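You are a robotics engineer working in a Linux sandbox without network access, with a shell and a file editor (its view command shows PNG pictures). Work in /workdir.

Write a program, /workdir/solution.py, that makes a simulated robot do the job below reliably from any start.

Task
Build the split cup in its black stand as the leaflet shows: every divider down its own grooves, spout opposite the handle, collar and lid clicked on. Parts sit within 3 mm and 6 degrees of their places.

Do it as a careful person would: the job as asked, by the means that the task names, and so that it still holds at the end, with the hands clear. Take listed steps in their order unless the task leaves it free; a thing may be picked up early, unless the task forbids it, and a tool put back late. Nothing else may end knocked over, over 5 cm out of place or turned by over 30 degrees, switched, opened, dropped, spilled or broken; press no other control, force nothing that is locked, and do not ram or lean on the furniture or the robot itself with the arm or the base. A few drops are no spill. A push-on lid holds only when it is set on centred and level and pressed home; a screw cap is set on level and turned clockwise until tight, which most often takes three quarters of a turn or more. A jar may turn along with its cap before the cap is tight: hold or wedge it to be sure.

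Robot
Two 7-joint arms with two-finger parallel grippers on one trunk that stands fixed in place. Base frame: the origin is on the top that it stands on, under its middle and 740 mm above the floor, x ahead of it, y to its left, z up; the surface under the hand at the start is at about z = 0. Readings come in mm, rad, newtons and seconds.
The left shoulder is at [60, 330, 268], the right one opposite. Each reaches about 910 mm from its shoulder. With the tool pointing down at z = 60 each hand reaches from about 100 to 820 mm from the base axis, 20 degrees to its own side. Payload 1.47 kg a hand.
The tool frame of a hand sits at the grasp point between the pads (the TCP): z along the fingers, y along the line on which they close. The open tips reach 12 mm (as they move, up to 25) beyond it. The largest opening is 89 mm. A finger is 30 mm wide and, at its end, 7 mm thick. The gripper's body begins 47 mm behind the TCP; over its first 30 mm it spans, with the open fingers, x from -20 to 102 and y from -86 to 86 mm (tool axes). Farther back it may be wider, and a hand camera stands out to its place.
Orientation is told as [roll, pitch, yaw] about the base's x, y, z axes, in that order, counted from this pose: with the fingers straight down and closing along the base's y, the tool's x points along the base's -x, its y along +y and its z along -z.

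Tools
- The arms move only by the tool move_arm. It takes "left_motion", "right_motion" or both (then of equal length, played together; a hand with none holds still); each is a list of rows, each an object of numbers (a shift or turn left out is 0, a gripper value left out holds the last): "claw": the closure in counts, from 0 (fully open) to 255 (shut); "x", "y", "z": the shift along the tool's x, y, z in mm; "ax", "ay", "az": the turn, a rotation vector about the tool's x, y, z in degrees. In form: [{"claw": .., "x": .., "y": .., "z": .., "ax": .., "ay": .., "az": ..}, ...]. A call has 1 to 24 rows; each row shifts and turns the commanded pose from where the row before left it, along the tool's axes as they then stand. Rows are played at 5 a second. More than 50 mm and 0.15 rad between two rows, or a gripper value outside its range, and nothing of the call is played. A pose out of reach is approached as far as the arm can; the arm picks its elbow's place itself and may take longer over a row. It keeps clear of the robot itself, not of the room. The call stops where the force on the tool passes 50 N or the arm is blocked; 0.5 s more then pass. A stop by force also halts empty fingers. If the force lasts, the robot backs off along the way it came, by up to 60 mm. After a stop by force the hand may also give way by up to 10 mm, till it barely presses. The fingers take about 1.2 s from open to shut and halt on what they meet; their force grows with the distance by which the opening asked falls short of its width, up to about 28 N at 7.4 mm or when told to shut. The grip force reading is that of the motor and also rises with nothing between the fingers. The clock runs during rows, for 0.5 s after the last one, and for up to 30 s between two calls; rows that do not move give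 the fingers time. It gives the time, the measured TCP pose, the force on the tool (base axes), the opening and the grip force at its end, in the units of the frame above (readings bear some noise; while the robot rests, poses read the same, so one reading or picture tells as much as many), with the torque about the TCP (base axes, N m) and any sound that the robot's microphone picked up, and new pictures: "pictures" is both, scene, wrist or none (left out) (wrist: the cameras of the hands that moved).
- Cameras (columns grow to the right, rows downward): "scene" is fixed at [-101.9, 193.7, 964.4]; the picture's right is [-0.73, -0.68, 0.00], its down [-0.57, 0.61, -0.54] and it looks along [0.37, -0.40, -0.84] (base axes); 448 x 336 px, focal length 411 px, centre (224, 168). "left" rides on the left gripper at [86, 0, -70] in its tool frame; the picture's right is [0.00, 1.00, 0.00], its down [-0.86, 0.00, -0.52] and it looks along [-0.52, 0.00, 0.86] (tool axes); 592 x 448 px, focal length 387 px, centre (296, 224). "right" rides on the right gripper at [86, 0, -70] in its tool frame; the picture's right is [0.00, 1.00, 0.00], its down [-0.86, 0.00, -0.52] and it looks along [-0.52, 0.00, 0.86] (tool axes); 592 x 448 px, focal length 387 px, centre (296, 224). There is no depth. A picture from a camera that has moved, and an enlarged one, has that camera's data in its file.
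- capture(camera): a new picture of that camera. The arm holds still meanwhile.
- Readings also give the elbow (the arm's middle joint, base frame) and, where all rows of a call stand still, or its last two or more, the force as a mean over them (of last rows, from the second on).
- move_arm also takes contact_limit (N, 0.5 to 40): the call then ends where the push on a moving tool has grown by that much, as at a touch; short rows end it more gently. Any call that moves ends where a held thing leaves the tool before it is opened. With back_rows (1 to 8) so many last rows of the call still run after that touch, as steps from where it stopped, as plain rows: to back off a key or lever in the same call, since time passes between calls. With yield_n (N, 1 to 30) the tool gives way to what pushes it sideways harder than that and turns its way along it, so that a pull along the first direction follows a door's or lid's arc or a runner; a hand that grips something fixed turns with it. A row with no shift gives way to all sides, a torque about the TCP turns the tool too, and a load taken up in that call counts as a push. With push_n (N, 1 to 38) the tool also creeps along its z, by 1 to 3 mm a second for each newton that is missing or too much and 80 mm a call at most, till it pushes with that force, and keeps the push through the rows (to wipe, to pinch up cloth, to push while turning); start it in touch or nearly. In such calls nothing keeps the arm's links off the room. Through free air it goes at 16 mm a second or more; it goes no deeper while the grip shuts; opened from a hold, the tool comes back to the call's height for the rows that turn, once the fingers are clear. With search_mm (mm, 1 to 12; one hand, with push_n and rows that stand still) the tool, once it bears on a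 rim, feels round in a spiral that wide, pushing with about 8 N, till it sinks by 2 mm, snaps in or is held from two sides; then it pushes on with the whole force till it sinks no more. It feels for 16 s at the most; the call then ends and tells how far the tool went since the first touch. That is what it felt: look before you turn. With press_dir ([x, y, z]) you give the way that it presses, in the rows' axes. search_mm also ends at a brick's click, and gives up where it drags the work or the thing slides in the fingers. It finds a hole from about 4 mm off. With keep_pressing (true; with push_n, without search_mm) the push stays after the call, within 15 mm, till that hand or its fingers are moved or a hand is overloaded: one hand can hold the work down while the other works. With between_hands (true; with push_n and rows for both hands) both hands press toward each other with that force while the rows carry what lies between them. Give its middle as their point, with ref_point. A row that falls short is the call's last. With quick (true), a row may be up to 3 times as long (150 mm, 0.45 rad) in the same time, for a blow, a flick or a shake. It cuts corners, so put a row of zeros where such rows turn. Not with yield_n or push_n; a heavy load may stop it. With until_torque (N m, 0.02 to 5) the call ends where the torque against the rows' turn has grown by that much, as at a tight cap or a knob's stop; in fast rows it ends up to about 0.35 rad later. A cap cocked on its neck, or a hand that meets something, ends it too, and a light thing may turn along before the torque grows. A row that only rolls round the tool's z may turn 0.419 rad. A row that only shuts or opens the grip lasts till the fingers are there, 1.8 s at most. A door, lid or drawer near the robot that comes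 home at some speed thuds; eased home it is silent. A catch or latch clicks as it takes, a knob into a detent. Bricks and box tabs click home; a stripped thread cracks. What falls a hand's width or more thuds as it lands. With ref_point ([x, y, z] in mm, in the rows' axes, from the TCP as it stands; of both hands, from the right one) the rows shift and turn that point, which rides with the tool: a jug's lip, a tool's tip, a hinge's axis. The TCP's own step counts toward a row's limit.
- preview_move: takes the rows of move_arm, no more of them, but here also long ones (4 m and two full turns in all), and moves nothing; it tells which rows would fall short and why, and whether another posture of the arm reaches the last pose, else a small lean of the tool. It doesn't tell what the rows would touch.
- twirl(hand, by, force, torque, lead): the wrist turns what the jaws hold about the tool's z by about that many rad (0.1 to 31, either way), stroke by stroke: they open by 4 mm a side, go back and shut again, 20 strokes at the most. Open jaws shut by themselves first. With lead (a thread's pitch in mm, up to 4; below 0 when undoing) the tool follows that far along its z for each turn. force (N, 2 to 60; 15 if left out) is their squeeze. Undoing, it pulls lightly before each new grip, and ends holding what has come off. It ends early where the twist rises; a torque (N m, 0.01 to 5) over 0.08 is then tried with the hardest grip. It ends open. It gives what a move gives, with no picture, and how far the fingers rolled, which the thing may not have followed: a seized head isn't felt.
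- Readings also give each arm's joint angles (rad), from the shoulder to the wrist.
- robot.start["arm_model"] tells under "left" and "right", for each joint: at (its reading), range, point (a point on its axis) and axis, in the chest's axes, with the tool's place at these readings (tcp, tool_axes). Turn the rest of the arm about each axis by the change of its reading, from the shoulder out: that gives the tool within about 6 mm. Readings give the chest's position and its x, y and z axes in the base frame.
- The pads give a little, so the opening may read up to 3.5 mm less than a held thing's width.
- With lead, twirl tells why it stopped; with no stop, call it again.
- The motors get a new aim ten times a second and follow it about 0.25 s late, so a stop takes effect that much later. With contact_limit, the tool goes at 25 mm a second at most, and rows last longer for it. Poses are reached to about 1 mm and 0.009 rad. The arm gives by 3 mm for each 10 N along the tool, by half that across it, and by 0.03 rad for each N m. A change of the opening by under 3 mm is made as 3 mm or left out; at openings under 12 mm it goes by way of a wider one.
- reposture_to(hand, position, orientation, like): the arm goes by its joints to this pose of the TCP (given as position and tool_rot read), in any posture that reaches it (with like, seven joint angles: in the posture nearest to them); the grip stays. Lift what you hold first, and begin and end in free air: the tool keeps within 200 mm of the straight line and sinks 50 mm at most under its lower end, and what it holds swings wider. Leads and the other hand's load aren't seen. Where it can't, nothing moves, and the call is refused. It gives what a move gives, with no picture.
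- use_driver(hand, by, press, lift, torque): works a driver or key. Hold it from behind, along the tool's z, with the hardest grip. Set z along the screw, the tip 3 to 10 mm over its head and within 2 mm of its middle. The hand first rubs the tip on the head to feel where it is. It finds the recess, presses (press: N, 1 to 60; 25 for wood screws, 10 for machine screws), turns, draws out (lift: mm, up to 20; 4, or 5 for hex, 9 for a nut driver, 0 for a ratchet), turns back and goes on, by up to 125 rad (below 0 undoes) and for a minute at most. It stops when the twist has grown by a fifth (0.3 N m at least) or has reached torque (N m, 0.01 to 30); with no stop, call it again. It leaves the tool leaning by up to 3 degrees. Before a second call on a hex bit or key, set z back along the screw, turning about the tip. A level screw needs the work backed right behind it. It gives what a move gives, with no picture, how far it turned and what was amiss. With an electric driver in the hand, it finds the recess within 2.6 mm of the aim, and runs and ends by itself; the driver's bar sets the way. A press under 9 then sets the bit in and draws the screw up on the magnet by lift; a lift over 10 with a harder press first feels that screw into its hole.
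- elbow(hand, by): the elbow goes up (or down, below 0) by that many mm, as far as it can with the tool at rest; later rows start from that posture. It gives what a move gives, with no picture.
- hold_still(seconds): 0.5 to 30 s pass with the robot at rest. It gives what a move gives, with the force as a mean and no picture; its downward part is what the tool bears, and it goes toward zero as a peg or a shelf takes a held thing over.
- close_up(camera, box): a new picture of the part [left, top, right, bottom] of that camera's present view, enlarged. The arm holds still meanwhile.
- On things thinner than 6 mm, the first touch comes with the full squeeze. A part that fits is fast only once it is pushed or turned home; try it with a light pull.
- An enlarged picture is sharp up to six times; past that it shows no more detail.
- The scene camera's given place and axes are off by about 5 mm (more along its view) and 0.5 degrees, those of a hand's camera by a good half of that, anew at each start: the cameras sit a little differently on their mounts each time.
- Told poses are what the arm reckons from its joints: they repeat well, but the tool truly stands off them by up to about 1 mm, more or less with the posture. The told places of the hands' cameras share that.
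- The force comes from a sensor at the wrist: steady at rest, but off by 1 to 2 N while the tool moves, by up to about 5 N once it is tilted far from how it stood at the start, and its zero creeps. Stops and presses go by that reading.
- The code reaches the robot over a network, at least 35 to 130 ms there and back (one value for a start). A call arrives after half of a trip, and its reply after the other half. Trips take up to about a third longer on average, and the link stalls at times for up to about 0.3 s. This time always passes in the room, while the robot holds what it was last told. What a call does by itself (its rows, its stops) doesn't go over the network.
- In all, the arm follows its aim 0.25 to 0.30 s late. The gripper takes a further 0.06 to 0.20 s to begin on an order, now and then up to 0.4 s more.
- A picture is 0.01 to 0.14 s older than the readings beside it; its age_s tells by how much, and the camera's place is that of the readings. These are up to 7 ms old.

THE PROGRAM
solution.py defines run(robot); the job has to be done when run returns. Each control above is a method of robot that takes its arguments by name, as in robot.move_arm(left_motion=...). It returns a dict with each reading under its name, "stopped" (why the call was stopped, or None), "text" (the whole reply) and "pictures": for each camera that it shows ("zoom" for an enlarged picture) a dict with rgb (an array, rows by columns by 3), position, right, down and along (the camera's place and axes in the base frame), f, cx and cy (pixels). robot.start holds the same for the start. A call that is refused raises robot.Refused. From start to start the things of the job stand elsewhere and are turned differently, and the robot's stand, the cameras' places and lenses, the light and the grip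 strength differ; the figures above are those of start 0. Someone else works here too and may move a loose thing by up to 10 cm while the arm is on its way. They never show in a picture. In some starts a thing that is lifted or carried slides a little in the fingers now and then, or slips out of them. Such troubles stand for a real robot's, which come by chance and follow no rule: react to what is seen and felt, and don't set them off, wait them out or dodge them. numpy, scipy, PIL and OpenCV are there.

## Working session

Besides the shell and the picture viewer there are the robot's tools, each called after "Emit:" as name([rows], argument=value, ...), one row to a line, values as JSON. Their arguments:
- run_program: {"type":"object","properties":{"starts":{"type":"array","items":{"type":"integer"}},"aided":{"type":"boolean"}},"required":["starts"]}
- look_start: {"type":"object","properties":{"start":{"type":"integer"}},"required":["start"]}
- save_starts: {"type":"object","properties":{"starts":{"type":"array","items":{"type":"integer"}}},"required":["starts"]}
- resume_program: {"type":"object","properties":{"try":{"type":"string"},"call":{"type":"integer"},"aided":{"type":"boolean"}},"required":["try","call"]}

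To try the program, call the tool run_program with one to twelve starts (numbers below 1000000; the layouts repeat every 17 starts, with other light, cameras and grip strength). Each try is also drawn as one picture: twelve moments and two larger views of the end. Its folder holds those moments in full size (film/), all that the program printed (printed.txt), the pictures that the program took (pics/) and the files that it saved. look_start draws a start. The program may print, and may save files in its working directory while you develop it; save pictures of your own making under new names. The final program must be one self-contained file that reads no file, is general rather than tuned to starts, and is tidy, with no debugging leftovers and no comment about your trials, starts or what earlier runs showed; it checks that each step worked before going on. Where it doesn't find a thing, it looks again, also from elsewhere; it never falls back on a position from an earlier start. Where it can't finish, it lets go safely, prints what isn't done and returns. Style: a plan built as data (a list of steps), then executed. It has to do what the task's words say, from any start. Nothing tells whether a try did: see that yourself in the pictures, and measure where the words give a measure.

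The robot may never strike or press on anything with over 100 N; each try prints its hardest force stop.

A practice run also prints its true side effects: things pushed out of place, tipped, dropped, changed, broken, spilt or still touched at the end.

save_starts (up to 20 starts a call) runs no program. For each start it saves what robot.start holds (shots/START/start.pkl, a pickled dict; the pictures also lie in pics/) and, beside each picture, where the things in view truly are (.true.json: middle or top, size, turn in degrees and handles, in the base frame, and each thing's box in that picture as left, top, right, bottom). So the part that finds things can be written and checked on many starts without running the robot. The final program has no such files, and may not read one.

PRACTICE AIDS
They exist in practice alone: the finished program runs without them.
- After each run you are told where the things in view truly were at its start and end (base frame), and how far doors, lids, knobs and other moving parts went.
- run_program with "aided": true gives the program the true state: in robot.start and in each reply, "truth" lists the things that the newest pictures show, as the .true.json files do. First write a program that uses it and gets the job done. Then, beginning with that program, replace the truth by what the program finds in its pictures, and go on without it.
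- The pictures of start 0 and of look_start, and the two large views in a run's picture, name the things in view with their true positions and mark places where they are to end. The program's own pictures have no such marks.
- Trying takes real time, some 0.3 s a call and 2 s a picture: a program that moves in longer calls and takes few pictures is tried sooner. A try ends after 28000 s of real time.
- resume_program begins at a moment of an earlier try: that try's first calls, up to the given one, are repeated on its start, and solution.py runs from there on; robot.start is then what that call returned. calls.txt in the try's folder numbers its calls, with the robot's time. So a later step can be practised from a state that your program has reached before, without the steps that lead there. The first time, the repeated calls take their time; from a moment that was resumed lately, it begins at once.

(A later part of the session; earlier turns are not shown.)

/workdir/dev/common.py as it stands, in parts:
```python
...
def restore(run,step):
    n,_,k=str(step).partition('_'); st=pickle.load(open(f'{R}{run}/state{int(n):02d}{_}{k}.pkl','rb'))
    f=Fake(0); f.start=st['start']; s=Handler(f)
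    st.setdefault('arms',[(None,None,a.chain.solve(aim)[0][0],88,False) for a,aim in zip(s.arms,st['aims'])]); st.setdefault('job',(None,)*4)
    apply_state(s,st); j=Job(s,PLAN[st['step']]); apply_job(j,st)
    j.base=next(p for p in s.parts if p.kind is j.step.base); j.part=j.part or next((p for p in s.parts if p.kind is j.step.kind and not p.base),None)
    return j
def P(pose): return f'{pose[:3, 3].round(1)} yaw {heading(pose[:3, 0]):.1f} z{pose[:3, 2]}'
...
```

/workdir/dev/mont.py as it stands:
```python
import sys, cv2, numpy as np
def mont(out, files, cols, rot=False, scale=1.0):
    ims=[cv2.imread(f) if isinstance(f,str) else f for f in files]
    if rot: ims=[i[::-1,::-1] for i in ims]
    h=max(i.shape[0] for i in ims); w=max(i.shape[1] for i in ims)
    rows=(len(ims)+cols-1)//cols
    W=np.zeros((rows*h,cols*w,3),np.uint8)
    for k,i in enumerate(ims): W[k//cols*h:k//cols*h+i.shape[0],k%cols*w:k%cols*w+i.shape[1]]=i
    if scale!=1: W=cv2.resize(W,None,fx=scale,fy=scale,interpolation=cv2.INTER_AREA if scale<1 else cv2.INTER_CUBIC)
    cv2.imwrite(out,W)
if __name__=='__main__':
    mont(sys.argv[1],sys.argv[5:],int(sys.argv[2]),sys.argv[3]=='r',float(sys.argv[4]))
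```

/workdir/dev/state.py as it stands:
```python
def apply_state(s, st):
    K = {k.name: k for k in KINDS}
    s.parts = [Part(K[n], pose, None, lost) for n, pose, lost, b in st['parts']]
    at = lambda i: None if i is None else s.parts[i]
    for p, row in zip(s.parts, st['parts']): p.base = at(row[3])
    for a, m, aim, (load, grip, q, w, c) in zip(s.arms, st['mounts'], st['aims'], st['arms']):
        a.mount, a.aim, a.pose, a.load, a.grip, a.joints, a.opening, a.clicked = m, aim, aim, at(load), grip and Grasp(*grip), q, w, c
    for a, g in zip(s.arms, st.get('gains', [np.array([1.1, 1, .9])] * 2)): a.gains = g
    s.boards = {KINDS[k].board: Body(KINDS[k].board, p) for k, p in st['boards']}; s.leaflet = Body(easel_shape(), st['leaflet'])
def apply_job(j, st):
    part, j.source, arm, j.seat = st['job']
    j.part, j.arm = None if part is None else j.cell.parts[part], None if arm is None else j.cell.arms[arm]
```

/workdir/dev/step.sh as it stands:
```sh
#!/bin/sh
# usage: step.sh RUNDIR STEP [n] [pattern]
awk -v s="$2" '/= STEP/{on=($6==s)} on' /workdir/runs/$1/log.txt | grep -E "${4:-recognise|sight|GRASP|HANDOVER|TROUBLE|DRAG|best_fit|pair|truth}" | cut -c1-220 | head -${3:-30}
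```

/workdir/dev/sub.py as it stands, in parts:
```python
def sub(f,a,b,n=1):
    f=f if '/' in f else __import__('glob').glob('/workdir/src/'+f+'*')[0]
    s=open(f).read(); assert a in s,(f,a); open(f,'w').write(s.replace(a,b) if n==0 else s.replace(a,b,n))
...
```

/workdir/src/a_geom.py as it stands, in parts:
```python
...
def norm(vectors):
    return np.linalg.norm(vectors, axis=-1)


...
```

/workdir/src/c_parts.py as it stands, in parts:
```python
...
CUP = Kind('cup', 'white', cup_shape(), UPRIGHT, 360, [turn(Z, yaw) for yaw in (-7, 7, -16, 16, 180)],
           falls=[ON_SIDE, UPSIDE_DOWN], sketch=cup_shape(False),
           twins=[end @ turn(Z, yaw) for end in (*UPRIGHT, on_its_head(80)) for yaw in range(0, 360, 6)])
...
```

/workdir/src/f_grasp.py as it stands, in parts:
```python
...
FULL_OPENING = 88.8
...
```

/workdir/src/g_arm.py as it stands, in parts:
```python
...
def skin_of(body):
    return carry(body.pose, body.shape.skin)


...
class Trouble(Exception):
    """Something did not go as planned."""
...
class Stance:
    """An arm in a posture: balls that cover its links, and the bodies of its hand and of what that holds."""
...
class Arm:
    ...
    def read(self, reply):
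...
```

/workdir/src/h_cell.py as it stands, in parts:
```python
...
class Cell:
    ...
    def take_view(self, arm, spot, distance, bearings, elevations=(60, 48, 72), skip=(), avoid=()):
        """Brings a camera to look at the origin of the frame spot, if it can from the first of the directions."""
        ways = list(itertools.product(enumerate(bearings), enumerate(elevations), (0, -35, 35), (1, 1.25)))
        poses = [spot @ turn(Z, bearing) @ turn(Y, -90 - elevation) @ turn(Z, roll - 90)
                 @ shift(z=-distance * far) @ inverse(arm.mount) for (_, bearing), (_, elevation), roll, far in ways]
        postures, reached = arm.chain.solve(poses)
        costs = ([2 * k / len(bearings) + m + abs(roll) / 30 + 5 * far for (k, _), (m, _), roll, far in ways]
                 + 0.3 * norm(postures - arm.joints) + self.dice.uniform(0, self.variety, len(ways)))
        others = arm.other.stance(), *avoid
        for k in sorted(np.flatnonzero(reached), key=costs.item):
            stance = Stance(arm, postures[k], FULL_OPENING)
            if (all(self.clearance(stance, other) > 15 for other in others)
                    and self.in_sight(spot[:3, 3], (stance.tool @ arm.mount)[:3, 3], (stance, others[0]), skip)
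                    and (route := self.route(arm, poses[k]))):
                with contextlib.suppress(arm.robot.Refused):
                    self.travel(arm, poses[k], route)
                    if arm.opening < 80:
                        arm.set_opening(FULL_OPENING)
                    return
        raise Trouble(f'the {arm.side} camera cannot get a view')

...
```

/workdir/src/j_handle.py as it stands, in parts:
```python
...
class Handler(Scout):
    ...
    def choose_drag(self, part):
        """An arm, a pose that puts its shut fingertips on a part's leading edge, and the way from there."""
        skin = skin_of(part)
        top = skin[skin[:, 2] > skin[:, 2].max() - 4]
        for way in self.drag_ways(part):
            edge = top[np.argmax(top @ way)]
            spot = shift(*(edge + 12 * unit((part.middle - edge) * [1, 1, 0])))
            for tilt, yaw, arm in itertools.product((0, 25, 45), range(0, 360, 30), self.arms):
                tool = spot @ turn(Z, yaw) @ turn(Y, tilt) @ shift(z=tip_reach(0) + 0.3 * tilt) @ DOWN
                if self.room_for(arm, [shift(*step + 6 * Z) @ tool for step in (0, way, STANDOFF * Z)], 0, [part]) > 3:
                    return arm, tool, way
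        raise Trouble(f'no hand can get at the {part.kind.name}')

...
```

```bash
cd /workdir; cat src/d_fit.py src/e_find.py
```

```text
# ---------------------------------------------------------------- fitting shapes to pictures

FIXED = (0.01, 0.01, 0.01, 0.002, 0.002, 0.002)


@dataclass(eq=False)
class Body:
    """A shape at a pose. Slack tells how far a fit may move it, along and about its own axes."""
    shape: Shape
    pose: np.ndarray
    slack: tuple = (5, 5, 5, 5, 5, 5)
    score: float = 0.0
    evidence: float = 0.0
    scores: list = field(default_factory=list)


def told_pose(picture):
    axes = np.array([picture['right'], picture['down'], picture['along']], float).T
    return frame(Rotation.from_matrix(axes).as_matrix(), picture['position'])


class View:
    """A picture with its camera; blockers are the bodies that may stand in the way."""

    def __init__(self, picture, pose, blockers=(), slack=FIXED):
        self.pose = pose
        self.focal = float(picture['f'])
        self.centre = np.array([picture['cx'], picture['cy']], float) - 0.5
        self.rgb = np.asarray(picture['rgb'], np.float32)
        self.size = np.array(self.rgb.shape[1::-1])
        self.blockers, self.slack = list(blockers), slack

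    @property
    def eye(self):
        return self.pose[:3, 3]

    def project(self, points):
        local = carry(inverse(self.pose), points)
        return local[..., :2] / np.maximum(local[..., 2:], 1) * self.focal + self.centre

    def shows(self, points, margin=3):
        pixels = self.project(points)
        return np.all((pixels > margin) & (pixels < self.size - 1 - margin), axis=-1)

    def on_plane(self, pixels, point, normal=Z):
        """Where the lines of sight through the pixels meet a plane; far off, if they don't."""
        flat = (np.asarray(pixels, float) - self.centre) / self.focal
        rays = flat @ self.pose[:3, :2].T + self.pose[:3, 2]
        return self.eye + rays / np.maximum(rays @ normal / ((point - self.eye) @ normal), 1e-5)[..., None]

    def hidden(self, points, bodies=()):
        hidden = np.zeros(len(points), bool)
        for body in (*bodies, *self.blockers):
            back = inverse(body.pose)
            hidden[~hidden] = body.shape.hides(carry(back, points[~hidden]), carry(back, self.eye))
        return hidden


def sample(image, pixels):
    grid = np.asarray(pixels, np.float32).reshape(-1, 2)
    padded = np.resize(grid, (len(grid) // 1024 + 1, 1024, 2))
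    values = cv2.remap(image, padded, None, cv2.INTER_LINEAR, borderMode=cv2.BORDER_REPLICATE)
    return values.reshape(-1, *image.shape[2:])[:len(grid)].reshape(*np.shape(pixels)[:-1], *image.shape[2:])


class Trace:
    """The picture's edges that lie within some reach of a body's visible edges."""
    STEPS = 14

    def __init__(self, body, view, bodies, reach):
        self.body, self.view = body, view
        points, along, outward, contour = body.shape.outline(carry(inverse(body.pose), view.eye))
        lifted, along = carry(body.pose, points + 0.2 * outward), along @ body.pose[:3, :3].T
        sideways = np.cross(along, unit(lifted - view.eye))
        seen = view.shows(lifted)
        seen[seen] = ~view.hidden(lifted[seen], bodies)
        for side in (-reach, reach):    # so near to something in front, that thing's outline would be found instead
            near = (lifted + side * unit(sideways))[seen]
            seen[seen] = ~view.hidden(near, [other for other in bodies if other is not body])
        self.points, self.weight = points[seen], (np.where(contour, 1, 0.4) * norm(sideways))[seen]
        if not seen.any():
            return
        world, along = carry(body.pose, self.points), along[seen]
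        self.pixels = view.project(world)
        self.inside = view.project(carry(body.pose, self.points - 0.9 * outward[seen]))
        tangent = unit(view.project(world + 0.1 * along) - self.pixels)
        self.normal = tangent[:, ::-1] * [1, -1]
        self.scale = view.focal / np.median((world - view.eye) @ view.pose[:3, 2])
        step = max(0.5, reach * self.scale / (self.STEPS - 2))
        blur = max(0.6, 0.6 * step)
        across = np.arange(-self.STEPS, self.STEPS + 1) * step
        beside = np.linspace(-1, 1, 5) * max(1.5, 0.3 * body.shape.spacing * self.scale)
        grid = (self.pixels[:, None, None] + self.normal[:, None, None] * across[:, None, None]
                + tangent[:, None, None] * beside[:, None])
        patch = sample(cv2.GaussianBlur(view.rgb, (0, 0), blur), grid)
        slopes = (patch[:, 2:] - patch[:, :-2]) * (blur + 0.6) / step
        slope = np.maximum(norm(slopes.mean(axis=2)) - 0.7 * norm(slopes.std(axis=2)), 0)
        before, middle, after = slope[:, :-2], slope[:, 1:-1], slope[:, 2:]
        peak = np.where((middle > before) & (middle >= after) & (middle > 6), middle, 0)
        exact = across[2:-2] + step * 0.5 * (after - before) / np.maximum(2 * middle - before - after, 1e-6)
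        best = np.argsort(-peak, axis=1)[:, :4]
        self.offsets = np.take_along_axis(np.where(peak > 0, exact, 0), best, axis=1)
        strength = np.take_along_axis(peak, best, axis=1)
        self.strength = strength / (strength + 15) * np.sqrt(strength / (strength[:, :1] + 1e-6))

    def match(self, tolerance):
        """For each point, the way in pixels to the likeliest edge and the trust in it."""
        moved = dot(self.view.project(carry(self.body.pose, self.points)) - self.pixels, self.normal)
        gaps = self.offsets - moved[:, None]
        trust = self.strength * np.exp(-0.5 * (gaps / max(tolerance * self.scale, 0.7)) ** 2)
        best = np.arange(len(gaps)), trust.argmax(axis=1)
        return gaps[best], trust[best]

    def score(self):
        """The share of the visible edges that the picture confirms."""
        if len(self.points) < 6:
            return 0.0
        gaps, trust = self.match(0.3)
        confirmed = (trust > 0.05) & (np.abs(gaps) < max(0.35 * self.scale, 0.9))
        return float(np.average(confirmed, weights=self.weight))

    def rates(self):
        """How the points move across their edges as the body, and as the camera, is shifted and turned."""
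        to_camera = inverse(self.view.pose) @ self.body.pose
        local = carry(to_camera, self.points)
        rate = np.c_[self.normal, -dot(self.normal, local[:, :2]) / local[:, 2]] * self.view.focal / local[:, 2:]
        own = rate @ to_camera[:3, :3]
        return np.c_[own, np.radians(np.cross(self.points, own))], -np.c_[rate, np.radians(np.cross(local, rate))]


def fit(bodies, views, reaches=(4, 2, 1, 0.6)):
    """Moves the bodies and the cameras, each within its slack, until their edges lie on those in the pictures."""
    things = [*bodies, *views]
    priors = [thing.pose for thing in things]
    stiffness = np.concatenate([thing.slack for thing in things]) ** -2.0
    for reach in reaches:
        traces = [Trace(body, view, bodies, reach) for body in bodies for view in views]
        for tolerance in reach * np.array([0.6, 0.5, 0.4, 0.3, 0.3]):
            matrix = np.diag(stiffness)
            pull = stiffness * np.concatenate([difference(t.pose, p) for t, p in zip(things, priors)])
            for trace in (t for t in traces if len(t.points)):
                gaps, trust = trace.match(tolerance)
                noise = math.hypot(1.0, (0.2 + 0.4 * reach) * trace.scale)
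                weight = trust * trace.weight / noise ** 2
                rates = np.hstack(trace.rates())
                slots = np.concatenate([6 * things.index(t) + np.arange(6) for t in (trace.body, trace.view)])
                matrix[np.ix_(slots, slots)] += rates.T @ (rates * weight[:, None])
                pull[slots] += rates.T @ (weight * gaps)
            for thing, step in zip(things, np.linalg.solve(matrix, pull).reshape(-1, 6)):
                thing.pose = thing.pose @ offset(step)
    for body in bodies:
        own = [trace for trace in traces if trace.body is body]
        body.scores = [trace.score() for trace in own]
        lengths = [trace.weight.sum() * body.shape.spacing + 1e-6 for trace in own]
        body.score = float(np.average(body.scores, weights=lengths))
        body.evidence = (body.score - 0.55) * sum(lengths)
    return traces


# ---------------------------------------------------------------- finding things in a picture

SURE = 0.62     # the score from which a fit counts as the part
BEYOND_DOUBT = 0.85
ON_CUP = shift(z=88)
HUES = {'pink': (340, 22, 0.38), 'orange': (19, 10, 0.58), 'yellow': (61, 16, 0.52),     # hue, spread, saturation
        'teal': (183, 18, 0.42), 'purple': (273, 27, 0.3)}


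def white_balance(pictures):
    """The gains for red, green and blue that make the paler half of a camera's pictures grey."""
    pixels = np.vstack([np.reshape(picture['rgb'], (-1, 3))[::17] for picture in pictures]) + 1.0
    pixels = pixels[pixels.sum(axis=1) >= np.percentile(pixels.sum(axis=1), 30)]
    gains = np.ones(3)
    for _ in range(4):
        tints = pixels * gains / (pixels * gains).mean(axis=1, keepdims=True)
        spread = np.ptp(tints, axis=1)
        gains /= np.median(tints[spread <= np.median(spread)], axis=0)
    return gains


def colour_mask(rgb, colour):
    hue, saturation, value = cv2.split(cv2.cvtColor(cv2.GaussianBlur(rgb, (0, 0), 0.7), cv2.COLOR_RGB2HSV))
    usual = np.percentile(value, 65)
    if colour == 'black':
        return (value < 0.68 * usual) & (saturation * value < 0.2 * usual)
    if colour == 'white':
        return (value > 0.45 * usual) & (saturation < 0.3)
    if colour == 'any':
        return value >= 0
    middle, spread, least = HUES[colour]
    return (np.abs((hue - middle + 180) % 360 - 180) < spread) & (saturation > least) & (saturation * value > 18)


def on_table(place):
    return 20 < place[0] < 720 and abs(place[1]) < 900


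class Matcher:
    """Slides outlines over a reduced picture and rates how well edges of the same direction lie under them."""
    BINS, BORDER = 12, 64

    def __init__(self, view, colour, factor=1.0):
        self.view, self.factor = view, factor
        rgb = cv2.resize(view.rgb, None, fx=factor, fy=factor, interpolation=cv2.INTER_AREA)
        self.mask = colour_mask(rgb, colour).astype(np.uint8)
        smooth = cv2.GaussianBlur(rgb, (0, 0), 0.7)
        du, dv = (cv2.Sobel(smooth, cv2.CV_32F, k, 1 - k) / 8 for k in (1, 0))
        uu, uv, vv = dot(du, du), dot(du, dv), dot(dv, dv)
        strength = np.sqrt(uu + vv) + 1e-3
        strength = strength ** 2 / (strength ** 2 + 16) * cv2.dilate(self.mask, np.ones((5, 5), np.uint8))
        maps = []
        for angle in np.arange(self.BINS) * math.pi / self.BINS:
            c, s = math.cos(angle), math.sin(angle)
            response = strength * ((c * c * uu + 2 * c * s * uv + s * s * vv) / (uu + vv + 1e-3)) ** 4
            maps.append(np.pad(cv2.GaussianBlur(response, (0, 0), 0.7), self.BORDER, constant_values=0.2))
        self.maps = np.array(maps, np.float32)

    def slide(self, shape, pose, middle, reach, normal=Z):
        """The best rating within reach mm of a pose, the outline's length, and the pose moved there in a plane."""
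        view = self.view
        eye = carry(inverse(pose), view.eye)
        points, along, outward, contour = shape.outline(eye)
        seen = np.flatnonzero(~shape.hides(points + 0.2 * outward, eye))
        weight = (np.where(contour, 1, 0.3) * norm(np.cross(along, unit(points - eye))))[seen]
        length = weight.sum()
        seen = seen[np.searchsorted(np.cumsum(weight), (np.arange(120) + 0.5) * length / 120)]
        pixels = view.project(carry(pose, points[seen]))
        tangent = view.project(carry(pose, points[seen] + 0.1 * along[seen])) - pixels
        bins = np.rint(np.arctan2(tangent[:, 0], -tangent[:, 1]) * self.BINS / math.pi).astype(int) % self.BINS
        centre = carry(pose, middle)
        half = min(int(reach * self.factor * view.focal / ((centre - view.eye) @ view.pose[:3, 2])) + 1, 31)
        windows = np.lib.stride_tricks.sliding_window_view(self.maps, (2 * half + 1,) * 2, axis=(1, 2))
        corners = np.rint((pixels + 0.5) * self.factor - 0.5).astype(int) + self.BORDER - half
        corners = np.clip(corners, 0, np.array(windows.shape[2:0:-1]) - 1)
        ratings = windows[bins, corners[:, 1], corners[:, 0]].mean(axis=0)
        row, column = np.unravel_index(ratings.argmax(), ratings.shape)
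        pixel = view.project(centre) + np.array([column - half, row - half]) / self.factor
        return ratings.max(), length * shape.spacing, shift(*(view.on_plane(pixel, centre, normal) - centre)) @ pose

    def blobs(self, height, radius):
        """Places where the colour stands out from its surroundings in a patch of about this radius, clearest first."""
        view, mask = self.view, self.mask.astype(np.float32)
        spread = 0.5 * radius * view.focal * self.factor / view.eye[2]
        contrast = cv2.GaussianBlur(mask, (0, 0), spread) - cv2.GaussianBlur(mask, (0, 0), 2 * spread)
        highest = cv2.dilate(contrast, np.ones((2 * int(spread) + 1,) * 2, np.uint8))
        peaks = (contrast == highest) & (contrast > 0.005)
        pixels = np.argwhere(peaks)[np.argsort(-contrast[peaks]), ::-1]
        return view.on_plane((pixels + 0.5) / self.factor - 0.5, Z * height)


def reduced_matcher(view, kind, place, grain):
    """A matcher whose pixels are grain mm wide at a place."""
    return Matcher(view, kind.colour, min(1.0, norm(place - view.eye) / view.focal / grain))


def merit(match):
    """Sorts a matcher's results; of two with the same rating, the longer outline comes first."""
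    rating, length, _ = match
    return (0.3 - rating) * length ** 0.25


def resting_poses(kind, rests, step, tipped):
    """Poses in which a part may lie with its middle over the origin: level, or tipped by a board's edge."""
    tips = [np.eye(4)] + [turn(spoke(way), 8) for way in range(0, 360, 60) if tipped]
    poses = []
    for rest, tip in itertools.product(rests, tips):
        upright = abs(rest[2, 2]) > 0.999
        for yaw in range(0, max(kind.period, 1), step) if upright else range(0, 360, min(step, 15)):
            pose = tip @ turn(Z, yaw) @ frame(rest[:3, :3]) @ shift(*-kind.middle)
            lowest = np.min(carry(pose, kind.sketch.edges[:, :3])[:, 2] - kind.sketch.edges[:, 12])
            poses.append(shift(z=rest[2, 3] + BOARD / 2 - min(lowest, pose[2, 3])) @ pose)
    return poses


def rate_poses(matcher, kind, poses, place, reach):
    """Poses about a place as (rating, pose), the likeliest first."""
    pixel = matcher.view.project(place)
    rated = []
    for pose in poses:
        x, y, _ = matcher.view.on_plane(pixel, carry(pose, kind.middle))
        shape = kind.stowed if kind.in_holder(pose) else kind.sketch
        rated.append(matcher.slide(shape, shift(x, y) @ pose, kind.middle, reach))
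    return [(rating, pose) for rating, _, pose in sorted(rated, key=merit)]


def sightings(view, kind, rests):
    """Poses in which a wide picture may show a part of this kind, as (rating, pose), the likeliest first."""
    matcher = Matcher(view, kind.colour)
    if kind.colour not in HUES and kind.radius > 50:
        pixels = np.stack(np.meshgrid(*(np.arange(25, size, 54) for size in view.size)), axis=-1).reshape(-1, 2)
        seeds, most, step, reach = view.on_plane(pixels, kind.middle), None, 45, 45
    else:
        seeds, most, step, reach = matcher.blobs(kind.middle[2], kind.radius), 15, 8, 0.6 * kind.radius
    poses = resting_poses(kind, rests, step, False)
    seeds = [seed for seed in seeds[~view.hidden(seeds)] if on_table(seed)][:most]
    best = sorted((rate_poses(matcher, kind, poses, seed, reach)[0] for seed in seeds), key=lambda item: -item[0])
    found = []
    for rating, pose in best:
        if all(norm(carry(pose - other, kind.middle)) > 30 for _, other in found):
            found.append((rating, pose))
    return found


def colour_share(kind, trace):
    if len(trace.points) < 6:
        return 0.0
    mask = colour_mask(trace.view.rgb, kind.colour).astype(np.float32)
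    return float(np.average(sample(mask, trace.inside), weights=trace.weight))


def refine(kind, pose, views, reaches=(4, 2.5, 1.5, 0.8, 0.6)):
    """Fits a loose part from a guess; a wrong colour lowers the score."""
    body = Body(kind.stowed if kind.in_holder(pose) else kind.shape, pose, kind.slack(6, 4, 4, 8))
    traces = fit([body], [copy.copy(view) for view in views], reaches)
    doubt = min(1.0, max(colour_share(kind, trace) for trace in traces) / 0.5)
    body.score, body.evidence = body.score * doubt, min(body.evidence, body.evidence * doubt)
    return body


def better(body, rival):
    """Of two fits the first, unless the pictures confirm the second clearly better."""
    return rival if rival.evidence > body.evidence + 5 else body


def best_of(kind, body, guesses, views):
    """The best of a fit and those from the likeliest guesses."""
    rough = sorted((refine(kind, pose, views, (2,)) for pose in guesses), key=lambda fitted: -fitted.evidence)
    for fitted in rough[:4]:
        body = better(body, refine(kind, fitted.pose, views, (2, 1, 0.6)))
    return body


def best_fit(kind, body, guesses, views):
    return body if body.score > BEYOND_DOUBT else best_of(kind, body, guesses, views)


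def right_way_up(kind, body, views, margin=3):
    """A fit, or the same on its head if the pictures speak for that by some margin."""
    if kind.reverse is None or kind.in_holder(body.pose):
        return body
    same, flipped = ways = [Body(kind.shape, pose, FIXED) for pose in (body.pose, body.pose @ kind.reverse)]
    for way in ways:
        fit([way], [copy.copy(view) for view in views], (2, 1, 0.6))
    if flipped.evidence > same.evidence + margin or kind.in_holder(flipped.pose):
        return refine(kind, flipped.pose, views, (2, 1, 0.6))
    return body


def polish(kind, body, views):
    """Fits again from poses that look much the same, and from nearby ones while the fit leaves a doubt."""
    if body.pose[2, 2] < 0.9 and body.score > 0.5:
        body = best_of(kind, body, [body.pose @ twin for twin in kind.twins], views)
    for count, nudge in enumerate(np.random.default_rng(0).normal(size=(10, 6)) * 2):
        if 0.3 < body.score < (BEYOND_DOUBT if count < 3 else SURE):
            for pose in [body.pose @ about(kind.middle, offset(side * nudge)) for side in SIDES]:
                body = better(body, refine(kind, pose, views, (2, 1, 0.6)))
    for other in kind.lookalikes * (1 if body.score > BEYOND_DOUBT else 2):
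        body = better(body, refine(kind, body.pose @ other, views, (2, 1, 0.6)))
    return right_way_up(kind, body, views)


def slid_poses(kind, pose, tool, views):
    """The likeliest poses into which a part may have slid, swung or twisted between the pads of a tool."""
    middle, normal = carry(pose, kind.middle), tool[:3, 1]
    view = max(views, key=lambda view: abs(unit(middle - view.eye) @ normal))
    matcher = reduced_matcher(view, kind, middle, 1.0)
    swung = (about(middle, turn(normal, swing)) @ pose for swing in range(-88, 89, 4))
    rated = sorted((matcher.slide(kind.sketch, pose, kind.middle, 30, normal) for pose in swung), key=merit)
    yield from (pose for _, _, pose in rated[:10])
    yield from (about(tool[:3, 3], turn(pose[:3, 2], twist)) @ pose for twist in np.linspace(-7.5, 7.5, 10))


def joint_fit(things, views, as_thought):
    """Fits a part, its base and the cameras. If the things are taken to be as thought, the cameras move first."""
    views = [copy.copy(view) for view in views]
    slacks = things[0].kind.slack(2, 2, 2, 2), things[1].kind.slack(3, 2, 0.5, 3)
    bodies = [Body(thing.kind.shape, thing.pose, FIXED if as_thought else slack)
              for thing, slack in zip(things, slacks)]
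    fit(bodies, views, (4, 3, 2, 1))
    for body, slack in zip(bodies, slacks):
        body.slack = slack
    fit(bodies, views, (1, 1, 0.6))
    return bodies, views


def steadied(views, body):
    """The views with their cameras fixed and one more body in the way."""
    views = [copy.copy(view) for view in views]
    for view in views:
        view.blockers, view.slack = [*view.blockers, body], FIXED
    return views


def fit_pair(part, base, views, guesses):
    """Fits a part and its base together; the guesses are tried where the part isn't as thought."""
    fits = [joint_fit((part, base), views, as_thought) for as_thought in (True, False)]
    (held, taker), views[:] = max(fits, key=lambda fitted: sum(body.evidence for body in fitted[0]))
    steady = steadied(views, taker)
    held = best_fit(part.kind, refine(part.kind, held.pose, steady, (1, 0.6)), guesses, steady)
    score, held.slack = held.score, part.kind.slack(2, 2, 2, 2)
    fit([held, taker], views, (1, 0.6))
    held.score = score
    return held, taker


def likeliest(view, kind, place, poses, grain, count):
    """The best fit from so many unlike poses that rate highest in the picture reduced to grain mm a pixel."""
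    starts = []
    for _, pose in rate_poses(reduced_matcher(view, kind, place, grain), kind, poses, place, 20 * max(1, grain)):
        if len(starts) < count and all(norm(difference(pose, other)) > 10 for other in starts):
            starts.append(pose)
    rise = (view.eye - place) / (view.eye - place)[2] * BOARD / 2
    fits = [refine(kind, shift(*side * rise) @ pose, [view], (4 * grain, 2.5 * grain, 1.5 * grain, 1, 0.6))
            for pose in starts for side in SIDES]
    return polish(kind, max(fits, key=lambda body: body.evidence), [view])


def recognise(view, kind, place, fallen, heap):
    """The best fit of a part about a place in an enlarged picture.

    One that has fallen may lie any way up, and as high as the heap of other things there.
    """
    level = ON_CUP if fallen and place[2] > ON_CUP[2, 3] else np.eye(4)
    grain = 0.5 + 0.01 * kind.radius
    ways = [resting_poses(kind, level @ rests, 6, fallen or kind in (CUP, COLLAR, LID))
            for rests in [kind.rests] + [[rest] for rest in kind.falls if fallen]]
    body = max((likeliest(view, kind, place, poses, grain, 3) for poses in ways), key=lambda fitted: fitted.evidence)
    if fallen and (body.score < 0.8 or view.hidden(carry(body.pose, kind.sketch.skin)).mean() > 0.15):
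        ups = [spoke(137.5 * k) * math.sqrt(1 - z * z) + Z * z for k, z in enumerate(np.linspace(-0.999, 0.999, 160))]
        poses = resting_poses(kind, [lean(up, Z) for up in ups], 12, False)
        for height in np.arange(0, heap, 25):
            body = better(body, likeliest(view, kind, place, shift(z=height) @ poses, 2.4 * grain, 12))
    return body


def find_leaflet(views):
    """The leaflet's pose, or None; it faces the robot."""
    best_rating, best = 0.36, None
    for view in views:
        matcher = Matcher(view, 'white')
        for x, y, yaw in itertools.product(range(440, 660, 50), range(-600, 601, 50), range(-12, 13, 2)):
            if view.shows([x, y, 0], -100):
                rating, _, pose = matcher.slide(LEAFLET.shape, shift(x, y) @ turn(Z, yaw), 0 * Z, 26)
                if rating > best_rating:
                    best_rating, best = rating, pose
    return best


def find_board(board, standing, views):
    """The board in one of whose holders a plate is standing, or None."""
    level = shift(*standing[:2, 3], BOARD) @ turn(Z, heading(standing[:3, 0]))
    poses = [level @ turn(Z, yaw) @ inverse(seat) for seat in board.seats for yaw in (0, 180)]
    ratings = np.zeros(len(poses))
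    for matcher in (Matcher(view, 'any', 0.5) for view in views if view.shows(level[:3, 3])):
        ratings = np.maximum(ratings, [matcher.slide(board, pose, 0 * Z, 10)[0] for pose in poses])
    return Body(board, poses[ratings.argmax()]) if ratings.max() > 0.45 else None


def camera_mount(pictures, guess, opening):
    """Where a hand's camera sits in the tool frame, told by the open fingers in its pictures."""
    fingers = finger_shape(opening)
    blend = dict(pictures[0], rgb=np.mean([picture['rgb'] for picture in pictures], axis=0))
    view = View(blend, guess)
    starts = [Body(fingers, guess @ shift(x, y) @ inverse(guess), (4, 4, 4, 0.2, 0.2, 0.2))
              for x, y in itertools.product((-5, 0, 5), repeat=2)]
    for body in starts:
        fit([body], [view], (4, 3, 2, 1, 0.6))
    best = max(starts, key=lambda body: body.score)
    best.slack = (4, 4, 4, 0.3, 0.3, 0.3)
    fit([best], [View(picture, guess) for picture in pictures], (0.8, 0.5))
    return inverse(best.pose) @ guess, best.score
```

```bash
cd /workdir; cat dev/common.py dev/resume.py dev/build.sh dev/sub.py; ls runs | tail -12; sh dev/step.sh runs/032_start234 8 40 | cut -c1-220
```

```text
import os
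os.environ['OMP_NUM_THREADS']=os.environ['OPENBLAS_NUM_THREADS']='1'
import pickle,glob,sys,json,time
for f in sorted(glob.glob('/workdir/src/*.py')): exec(compile(open(f).read(),f,'exec'))
sys.path.insert(0,'/workdir/dev')
from mont import mont
np.set_printoptions(precision=2,suppress=True,linewidth=200)
R='/workdir/runs/'
def tool(read,side): return frame(Rotation.from_euler('xyz',read[side+'_tool_rot']).as_matrix()@np.diag([-1.,1,-1]),read[side+'_position'])
def draw(view,bodies,up=1):
    im=cv2.resize(view.rgb[:,:,::-1].astype(np.uint8),None,fx=up,fy=up,interpolation=cv2.INTER_CUBIC)
    for b in bodies:
        t=Trace(b,view,bodies,.6)
        if len(t.points):
            g,tr=t.match(.3); ok=(tr>.05)&(np.abs(g)<max(.35*t.scale,.9))
            for p,o in zip((t.pixels+.5)*up-.5,ok): cv2.circle(im,tuple(int(round(v*16)) for v in p),16,(0,200,0) if o else (0,0,255),-1,cv2.LINE_AA,4)
    return im
KIND={k.name:k for k in KINDS}
def unpack(d):
    bl=[Body(hand_shape(*n[1]) if n[0]=='hand' and n[1]!=89 else easel_shape() if n[0]=='hand' else getattr(KIND[n[0]],n[1]),p) for n,p in d['blockers']]
    return View(d,d['pose'],bl,d['slack'])
def load(f):
    d=pickle.load(open(f,'rb')); d['views']=[unpack(v) for v in d['views']]; return d
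class Fake:
    """kinematic stand-in for the robot"""
    class Refused(Exception): pass
    def __init__(s,n): s.start=pickle.load(open(f'/workdir/shots/{n}/start.pkl','rb'))
exec(open('/workdir/dev/state.py').read())
def restore(run,step):
    n,_,k=str(step).partition('_'); st=pickle.load(open(f'{R}{run}/state{int(n):02d}{_}{k}.pkl','rb'))
    f=Fake(0); f.start=st['start']; s=Handler(f)
    st.setdefault('arms',[(None,None,a.chain.solve(aim)[0][0],88,False) for a,aim in zip(s.arms,st['aims'])]); st.setdefault('job',(None,)*4)
    apply_state(s,st); j=Job(s,PLAN[st['step']]); apply_job(j,st)
    j.base=next(p for p in s.parts if p.kind is j.step.base); j.part=j.part or next((p for p in s.parts if p.kind is j.step.kind and not p.base),None)
    return j
def P(pose): return f'{pose[:3, 3].round(1)} yaw {heading(pose[:3, 0]):.1f} z{pose[:3, 2]}'
def why(cell,stance,other,skip=()):
    radii, foot = Stance.RADII, Stance.FOOT
    links, lr = stance.balls[foot:], radii[foot:]; sk=stance.skin
    g=dict(arms=(cdist(other.balls, links) - radii[:, None] - lr - ARM_MARGIN).min(), mast=(cdist(MAST, links) - MAST_RADIUS - lr).min(),
      hand_other=(cdist(sk,other.balls)-radii).min(), hand_mast=(cdist(sk,MAST)-MAST_RADIUS).min(), hand_own=(cdist(sk,stance.balls[:foot])-radii[:foot]).min())
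    for n,t in [('room',cell.room),('leaflet',cell.leaflet),('ohand',other.bodies[0])]+[('holder%d'%i,h) for i,h in enumerate(cell.boards.values())]+[(p.kind.name,p) for p in cell.parts if not p.lost and p is not stance.load]:
        if t not in skip: g[n]=min([(gaps_to(t,links)-lr).min()]+[gap_between(b,t) for b in stance.bodies])
    k=min(g,key=g.get); return round(float(g[k]),1),k
def why_route(cell,arm,goal):
    stance=arm.stance(); other=arm.other.stance(); print('now',why(cell,stance,other),arm.joints)
    (final,),(ok,)=arm.chain.solve(goal); print('goal',ok,why(cell,arm.stance(final),other))
    print('exits',[len(list(cell.exits(arm,*e))) for e in ((arm.aim,arm.joints),(goal,final))]); t=time.time(); r=cell.route(arm,goal)
    print(r and (P(r[0]),len(r[1]),arm.chain.forward(np.array(r[1]))[0][-1,:3,3]),round(time.time()-t,1))
"""usage: resume.py RUN STEP[_ATTEMPT] [more dev files] -> builds solution.py that goes on from that step; prints the call number"""
import sys,pickle,base64,zlib,subprocess,glob
run=f'/workdir/runs/{sys.argv[1]}'; n,_,k=sys.argv[2].partition('_')
st=pickle.load(open(f'{run}/state{int(n):02d}{_}{k}.pkl','rb'))
st['start']=dict(st['start']); st['start']['pictures']={k:dict(v,rgb=v['rgb']*0) for k,v in st['start']['pictures'].items()}
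blob=base64.b64encode(zlib.compress(pickle.dumps(st))).decode()
open('/tmp/res.py','w').write(f'''
import base64, zlib
_ST = pickle.loads(zlib.decompress(base64.b64decode("{blob}")))
_spy = Spy.__init__
def _si(s, robot): _spy(s, robot); s.start = _ST['start']; _CALLS[0] = _ST['call']
Spy.__init__ = _si
def _survey(s):
    apply_state(s, _ST)
    r = s.arms[0].robot.hold_still(seconds=0.5)
    for a in s.arms: a.read(r)
Handler.survey = _survey
_run2 = Job.run
def _r(j):
    if PLAN.index(j.step) == _ST['step']: apply_job(j, _ST)
    if _ST['step'] <= PLAN.index(j.step) <= globals().get('LAST_STEP', 99): _run2(j)
Job.run = _r
''')
subprocess.run(['/workdir/dev/build.sh','dev/debug.py','dev/trace.py','dev/state.py','/tmp/res.py']+sys.argv[3:])
print(run.split('/')[-1],'call',st['call'])
#!/bin/sh
# usage: build.sh [extra dev files]; with none, the final program
cd /workdir
python3 - "$@" <<'P'
import glob,sys
parts=[open(f).read().strip('\n') for f in sorted(glob.glob('src/*.py'))+sys.argv[1:]]
open('solution.py','w').write('\n\n\n'.join(parts)+'\n')
P
python3 -c "import ast;ast.parse(open('/workdir/solution.py').read())" && wc -l solution.py
def sub(f,a,b,n=1):
    f=f if '/' in f else __import__('glob').glob('/workdir/src/'+f+'*')[0]
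    s=open(f).read(); assert a in s,(f,a); open(f,'w').write(s.replace(a,b) if n==0 else s.replace(a,b,n))
def swap(f,start,end,new):
    """replace from the text start up to (not including) the text end"""
    f=f if '/' in f else __import__('glob').glob('/workdir/src/'+f+'*')[0]
    s=open(f).read(); i=s.index(start); j=len(s) if end is None else s.index(end,i+1)
    open(f,'w').write(s[:i]+new+s[j:])
030_start215
030_start217
030_start218
030_start219
030_start220
031_start220
032_start225
032_start228
032_start231
032_start232
032_start234
032_start235awk: fatal: cannot open file `/workdir/runs/runs/032_start234/log.txt' for reading: No such file or directory
```

```bash
cd /workdir; sh dev/step.sh 032_start234 8 30 | cut -c1-200; cat > /tmp/t.py <<'E'
exec(open('/workdir/dev/common.py').read())
j=restore('032_start234','8_1'); c=j.cell
for p in c.parts: print(p.kind.name,P(p.pose),p.lost,bool(p.base))
print(P(c.leaflet.pose))
E
python3 /tmp/t.py; ls runs/032_start234 | head -50
```

```text
[468 804s 930r] GRASP collar right 1 width 7.3 cost 0 [ 175.  -567.2   45.7] yaw -96.7 z[ 0. -0. -1.]
[473 816s 939r] sight collar [-0.22  0.08  0.17  0.07  0.05  0.09] [0.92] d077_sight_collar.pkl
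[477 822s 943r] sight collar [ 0.1  -0.58  0.06 -0.09 -0.08  0.04] [0.92 0.95] d078_sight_collar.pkl
[485 833s 953r] TROUBLE INJECT drop [ 332. -173.  130.]
[487 836s 955r] TROUBLE Trouble('the collar slipped out of the fingers') <- insert travel mind_loads
[488 836s 956r]    truth (303, -190, 63, -15, 65)
[493 841s 1014r] recognise collar [ 306. -179.   57.] -> [ 306.2 -203.8   80.7] yaw 93.5 z[ 0.6   0.67 -0.43] score 0.84 92 d080_rec_collar.pkl
[495 873s 1031r]   best_fit 0.65 -> 0.65 [-0.  0.  0. -0. -0. -0.] 1.1
[499 881s 1085r] recognise collar [ 326. -212.   57.] -> [ 324.5 -183.6   68.7] yaw -15.5 z[-0.61 -0.68  0.42] score 0.91 334 d082_rec_collar.pkl
[523 942s 1149r] recognise collar [ 305. -170.   57.] -> [ 324.7 -183.4   69. ] yaw 81.8 z[-0.61 -0.67  0.42] score 0.95 123 d084_rec_collar.pkl
[525 974s 1193r] recognise collar [ 327. -224.   57.] -> [ 325.6 -183.8   69.2] yaw -26.2 z[-0.61 -0.68  0.41] score 0.77 116 d085_rec_collar.pkl
[557 1043s 1266r] recognise collar [ 304. -198.   57.] -> [ 325.  -184.2   69.1] yaw -15.5 z[-0.61 -0.67  0.42] score 0.93 302 d087_rec_collar.pkl
[559 1075s 1311r] recognise collar [ 344. -190.   57.] -> [ 324.5 -183.5   68.5] yaw -27.9 z[-0.61 -0.68  0.42] score 0.94 122 d088_rec_collar.pkl
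[561 1106s 1356r] recognise collar [ 313. -160.   19.] -> [ 324.1 -183.7   68.5] yaw -26.1 z[-0.61 -0.68  0.42] score 0.9 81 d089_rec_collar.pkl
[563 1137s 1380r] recognise collar [ 225. -234.   19.] -> [ 324.3 -183.1   68.7] yaw -15.7 z[-0.61 -0.68  0.41] score 0.92 165 d090_rec_collar.pkl
[563 1137s 1380r] TROUBLE Trouble('the collar cannot be found') <- loose_part locate
[564 1137s 1384r]    truth (303, -190, 63, -15, 65)
[568 1150s 1417r] recognise collar [ 306. -178.   57.] -> [ 325.8 -183.    70.8] yaw -10.2 z[-0.61 -0.68  0.41] score 0.94 112 d092_rec_collar.pkl
[572 1188s 1468r] recognise collar [ 305. -201.   57.] -> [ 325.1 -183.7   69.6] yaw -15.6 z[-0.61 -0.68  0.42] score 0.91 185 d094_rec_collar.pkl
[596 1246s 1529r] recognise collar [ 307. -172.   57.] -> [ 325.1 -183.5   68.9] yaw 81.3 z[-0.61 -0.68  0.42] score 0.95 122 d096_rec_collar.pkl
[598 1278s 1576r] recognise collar [ 316. -236.   57.] -> [ 324.5 -183.3   68.9] yaw -15.3 z[-0.61 -0.68  0.42] score 0.94 220 d097_rec_collar.pkl
[630 1346s 1639r] recognise collar [ 304. -199.   57.] -> [ 324.7 -184.    69. ] yaw -15.4 z[-0.61 -0.67  0.42] score 0.96 329 d099_rec_collar.pkl
[632 1378s 1682r] recognise collar [ 344. -189.   57.] -> [ 324.4 -183.5   68.5] yaw -27.8 z[-0.61 -0.68  0.42] score 0.95 122 d100_rec_collar.pkl
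[634 1409s 1725r] recognise collar [ 318. -163.   19.] -> [ 323.8 -183.6   68.3] yaw -20.2 z[-0.6  -0.68  0.42] score 0.92 97 d101_rec_collar.pkl
[634 1409s 1725r] TROUBLE Trouble('the collar cannot be found') <- loose_part locate
[635 1409s 1739r]    truth (303, -190, 63, -15, 65)
[639 1441s 1771r] recognise collar [ 304. -176.   57.] -> [ 325.6 -183.3   69.9] yaw -10.2 z[-0.61 -0.68  0.41] score 0.94 110 d103_rec_collar.pkl
[643 1479s 1817r] recognise collar [ 328. -200.   19.] -> [ 324.5 -183.6   68.9] yaw -27.5 z[-0.61 -0.68  0.42] score 0.71 49 d105_rec_collar.pkl
[667 1539s 1878r] recognise collar [ 306. -172.   57.] -> [ 306.4 -202.8   79.7] yaw 95.7 z[ 0.61  0.68 -0.41] score 0.84 89 d107_rec_collar.pkl
[669 1570s 1921r] recognise collar [ 316. -236.   57.] -> [ 325.3 -183.2   69.3] yaw -8.5 z[-0.61 -0.67  0.41] score 0.89 136 d108_rec_collar.pkl
stand [ 345.1 -162.    -0.8] yaw -0.8 z[-0. -0.  1.] False False
cup [ 344.9 -161.2   11.4] yaw -0.8 z[-0. -0.  1.] False True
pink divider [ 344.7 -167.7   15.5] yaw 179.3 z[0. 0. 1.] False True
pink divider [ 345.6 -155.4   15.5] yaw -0.8 z[0. 0. 1.] False True
yellow divider [ 344.  -180.6   15.4] yaw 179.3 z[0.   0.01 1.  ] False True
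yellow divider [ 345.8 -143.    15.5] yaw 179.2 z[0.   0.01 1.  ] False True
orange divider [ 345.5 -192.8   15.4] yaw 179.4 z[0. 0. 1.] False True
orange divider [ 345.  -130.6   15.5] yaw 179.3 z[0.   0.01 1.  ] False True
collar [ 351.2 -174.3  115.1] yaw -3.5 z[ 0. -0.  1.] True False
lid [ 382.8 -672.6    5.4] yaw 0.5 z[-0.01 -0.15  0.99] False False
comb [ 217.9 -438.2    9.1] yaw -1.0 z[-0.    0.01  1.  ] False False
handle [ 417.9 -162.2   28.8] yaw -0.7 z[ 0.02 -0.    1.  ] False True
[ 515.2 -261.     0. ] yaw 4.0 z[0. 0. 1.]
calls.txt
d001_wide.pkl
d002_rec_stand.pkl
d003_rec_cup.pkl
d004_rec_pink_divider.pkl
d005_rec_pink_divider.pkl
d006_rec_yellow_divider.pkl
d007_rec_yellow_divider.pkl
d008_rec_orange_divider.pkl
d009_rec_orange_divider.pkl
d010_rec_collar.pkl
d011_rec_lid.pkl
d012_rec_comb.pkl
d013_rec_handle.pkl
d014_sight_cup.pkl
d015_sight_cup.pkl
d016_search.pkl
d017_rec_cup.pkl
d018_rec_cup.pkl
d019_rec_cup.pkl
d020_sight_cup.pkl
d021_sight_cup.pkl
d022_pair_cup.pkl
d023_pair_cup.pkl
d024_pair_cup.pkl
d025_sight_orange_divider.pkl
d026_sight_orange_divider.pkl
d027_pair_orange_divider.pkl
d028_pair_orange_divider.pkl
d029_pair_orange_divider.pkl
d030_sight_yellow_divider.pkl
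d031_sight_yellow_divider.pkl
d032_pair_yellow_divider.pkl
d033_pair_yellow_divider.pkl
d034_pair_yellow_divider.pkl
d035_sight_pink_divider.pkl
d036_sight_pink_divider.pkl
d037_pair_pink_divider.pkl
d038_pair_pink_divider.pkl
d039_pair_pink_divider.pkl
d040_sight_pink_divider.pkl
d041_sight_pink_divider.pkl
d042_search.pkl
d043_rec_pink_divider.pkl
d044_sight_pink_divider.pkl
d045_sight_pink_divider.pkl
d046_pair_pink_divider.pkl
d047_sight_pink_divider.pkl
d048_sight_pink_divider.pkl
d049_pair_pink_divider.pkl
```

```bash
cd /workdir; cat > /tmp/e.py <<'E'
exec(open('/workdir/dev/sub.py').read())
sub('h_','''        """Brings a camera to look at the origin of the frame spot, if it can from the first of the directions."""
''','''        """Brings a camera to look at the origin of the frame spot.

        If it can, it looks from the first of the directions, and with no part in the way but those to skip.
        """
''')
sub('h_','''        for k in sorted(np.flatnonzero(reached), key=costs.item):
            stance = Stance(arm, postures[k], FULL_OPENING)
''','''        for unheeded, k in itertools.product((skip, self.parts), sorted(np.flatnonzero(reached), key=costs.item)):
            stance = Stance(arm, postures[k], FULL_OPENING)
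''')
sub('h_','(stance, others[0]), skip)','(stance, others[0]), unheeded)')
sub('j_','''        """An arm, a pose that puts its shut fingertips on a part's leading edge, and the way from there."""
        skin = skin_of(part)
''','''        """An arm, a pose that puts its shut fingertips on a part's leading edge, and the way from there."""
        if any(other.kind is CUP and norm((part.middle - other.middle)[:2]) < 50 for other in self.built):
            raise Trouble(f'the {part.kind.name} is caught in the cup')
        skin = skin_of(part)
''')
E
python3 /tmp/e.py; cat /tmp/l.py; cat > /tmp/l.py <<'E'
LAST_STEP=8
MAX_TRIES=8
E
python3 dev/resume.py 032_start234 8_1 /tmp/l.py; cat dev/trace.py | head -120
```

```text
MAX_TRIES=7
P_DROP=.55
P_LOOSE=0
P_BUILT=0
SEED=3
WHEN=(0.7,1.0)
2127 solution.py
032_start234 call 488
def _rec(b, view, kind, place, fallen, heap):
    log('recognise', kind.name, place.round(0), '->', P(b.pose), 'score', round(b.score, 2), round(b.evidence), dump('rec_' + kind.name, [view], kind=kind.name, place=place, pose=b.pose, fallen=fallen, heap=heap))
wrap(None, 'recognise', _rec)
wrap(Scout, 'inspect', lambda b, *a: log('  inspect ->', P(b.pose), round(b.score, 2), np.round(b.scores, 2)))
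wrap(None, 'find_leaflet', lambda p, views: log('leaflet', p is not None and P(p), dump('wide', views)))
wrap(None, 'camera_mount', lambda o, pics, guess, w: log('mount', difference(guess, o[0]), round(o[1], 2)))
wrap(Job, 'choose_grasp', lambda o, s: log('GRASP', s.part.kind.name, o[0].side, GRASPS[s.part.kind].index(o[1]), 'width', o[1].width, 'cost', o[1].cost, P(s.part.pose @ o[1].pose)))
wrap(Handler, 'choose_drag', lambda o, s, p: log('DRAG', o[0].side, P(o[1]), o[2]))
wrap(None, 'find_board', lambda b, *a: log('board', b and P(b.pose)))
_ho = Handler.hand_over
def _h(s, giver, grasp, meeting):
    log('HANDOVER', giver.side, GRASPS[giver.load.kind].index(grasp), P(meeting @ giver.grip.pose), P(meeting @ grasp.pose)); _ho(s, giver, grasp, meeting)
Handler.hand_over = _h
_disc = Scout.discover
def _dc(s, kind, views, fallen=False):
    if _LAST.get('job'): log('search', kind.name, dump('search', views))
    return _disc(s, kind, views, fallen)
Scout.discover = _dc
_pol = polish
def polish(kind, body, views):
    b = _pol(kind, body, views); _LAST['polish'] = b; return b
_bf = best_fit
def best_fit(kind, body, guesses, views):
    t = time.time(); b = _bf(kind, body, guesses, views); _LAST['polish'] = b
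    if time.time() - t > .01: log('  best_fit', round(body.score, 2), '->', round(b.score, 2), difference(body.pose, b.pose), round(time.time() - t, 1))
    return b
_sight = Handler.sight
def _s(s, arm, part, views):
    before = part.pose
    try: _sight(s, arm, part, views)
    finally:
        b = _LAST['polish']
        log('sight', part.kind.name, difference(before, b.pose), np.round(b.scores, 2), dump('sight_' + part.kind.name, views, kind=part.kind.name, before=before, pose=b.pose))
Handler.sight = _s
_fp = fit_pair
def fit_pair(part, base, views, guesses):
    before, cams = [part.pose, base.pose], [v.pose for v in views]
    bodies = _fp(part, base, views, guesses)
    name = dump('pair_' + part.kind.name, views, kinds=[part.kind.name, base.kind.name], fittings=[(p.kind.name, p.pose) for p in _LAST['job'].cell.parts if p.base is _LAST['job'].base], before=before, cams=cams, poses=[b.pose for b in bodies], normal=_LAST['job'].holder and _LAST['job'].arm.pose[:3, 1], tool=_LAST['job'].arm.pose)
    log('pair', name, 'part', difference(before[0], bodies[0].pose), np.round(bodies[0].scores + [bodies[0].score], 2), 'base', difference(before[1], bodies[1].pose), np.round(bodies[1].scores, 2), 'rel', difference(bodies[1].pose, bodies[0].pose))
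    return bodies
_play = Arm.play
def _p(s, rows, **k):
    ok = _play(s, rows, **k)
    if 'push_n' in k: log('  push', k, s.pose[:3, 3], s.force, s.clicked)
    return ok
Arm.play = _p
_att = Job.attempt
def _a(j):
    s, n = j.cell, PLAN.index(j.step); j.count = getattr(j, 'count', -1) + 1; _LAST['job'] = j
    if j.count > globals().get('MAX_TRIES', 6) or time.time() - _T0 > 3600: j.ATTEMPTS = 0; raise RuntimeError('dev cap')
    log('=========== STEP', n, j.step.kind.name, 'attempt', j.count)
    ix = lambda p: p and s.parts.index(p)
    state = dict(parts=[(p.kind.name, p.pose, p.lost, ix(p.base)) for p in s.parts], mounts=[a.mount for a in s.arms], gains=[a.gains for a in s.arms], aims=[a.aim for a in s.arms],
                 arms=[(ix(a.load), a.grip and (a.grip.pose, a.grip.width), a.joints, a.opening, a.clicked) for a in s.arms], job=(ix(j.part), None, j.arm and s.arms.index(j.arm), j.seat),
                 leaflet=s.leaflet.pose, boards=[([k.board for k in KINDS].index(h.shape), h.pose) for h in s.boards.values()], start=s.arms[0].robot.start, call=_CALLS[0], step=n)
    pickle.dump(state, open(f'state{n:02d}' + (f'_{j.count}' if j.count else '') + '.pkl', 'wb'))
    try: return _att(j)
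    except Exception as e:
        log('TROUBLE', repr(e)[:200], '<-', ' '.join(f.name for f in traceback.extract_tb(e.__traceback__)[2:] if f.name not in ('new', 'call') and f.name[0] != '_'))
        r = s.arms[0].robot.capture(camera='scene')
        log('   truth', *((*(round(v) for v in t['centre']), round(t['yaw']), t['tilt']) for t in r.get('truth') or [] if 'yaw' in t and j.step.kind.name.split()[-1] in t['name'].split()[-1]
            and (j.step.kind not in DIVIDERS or abs(t['size'][0] - 2 * j.step.kind.shape.edges[:, 0].max()) < 2)))
        raise
Job.attempt = _a
_run = run
def run(robot):
    try: _run(Spy(robot)); log('END')
    except Exception:
        log(traceback.format_exc()); print(traceback.format_exc()[-60:])
```

```bash
cd /workdir; grep -n "unheeded" src/h_cell.py; grep -n "caught in the cup" src/j_handle.py; wc -l solution.py; tail -5 solution.py; ls runs | tail -3
```

```text
148:        for unheeded, k in itertools.product((skip, self.parts), sorted(np.flatnonzero(reached), key=costs.item)):
151:                    and self.in_sight(spot[:3, 3], (stance.tool @ arm.mount)[:3, 3], (stance, others[0]), unheeded)
95:            raise Trouble(f'the {part.kind.name} is caught in the cup')
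2127 solution.py
Job.run = _r


LAST_STEP=8
MAX_TRIES=8
032_start232
032_start234
032_start235
```

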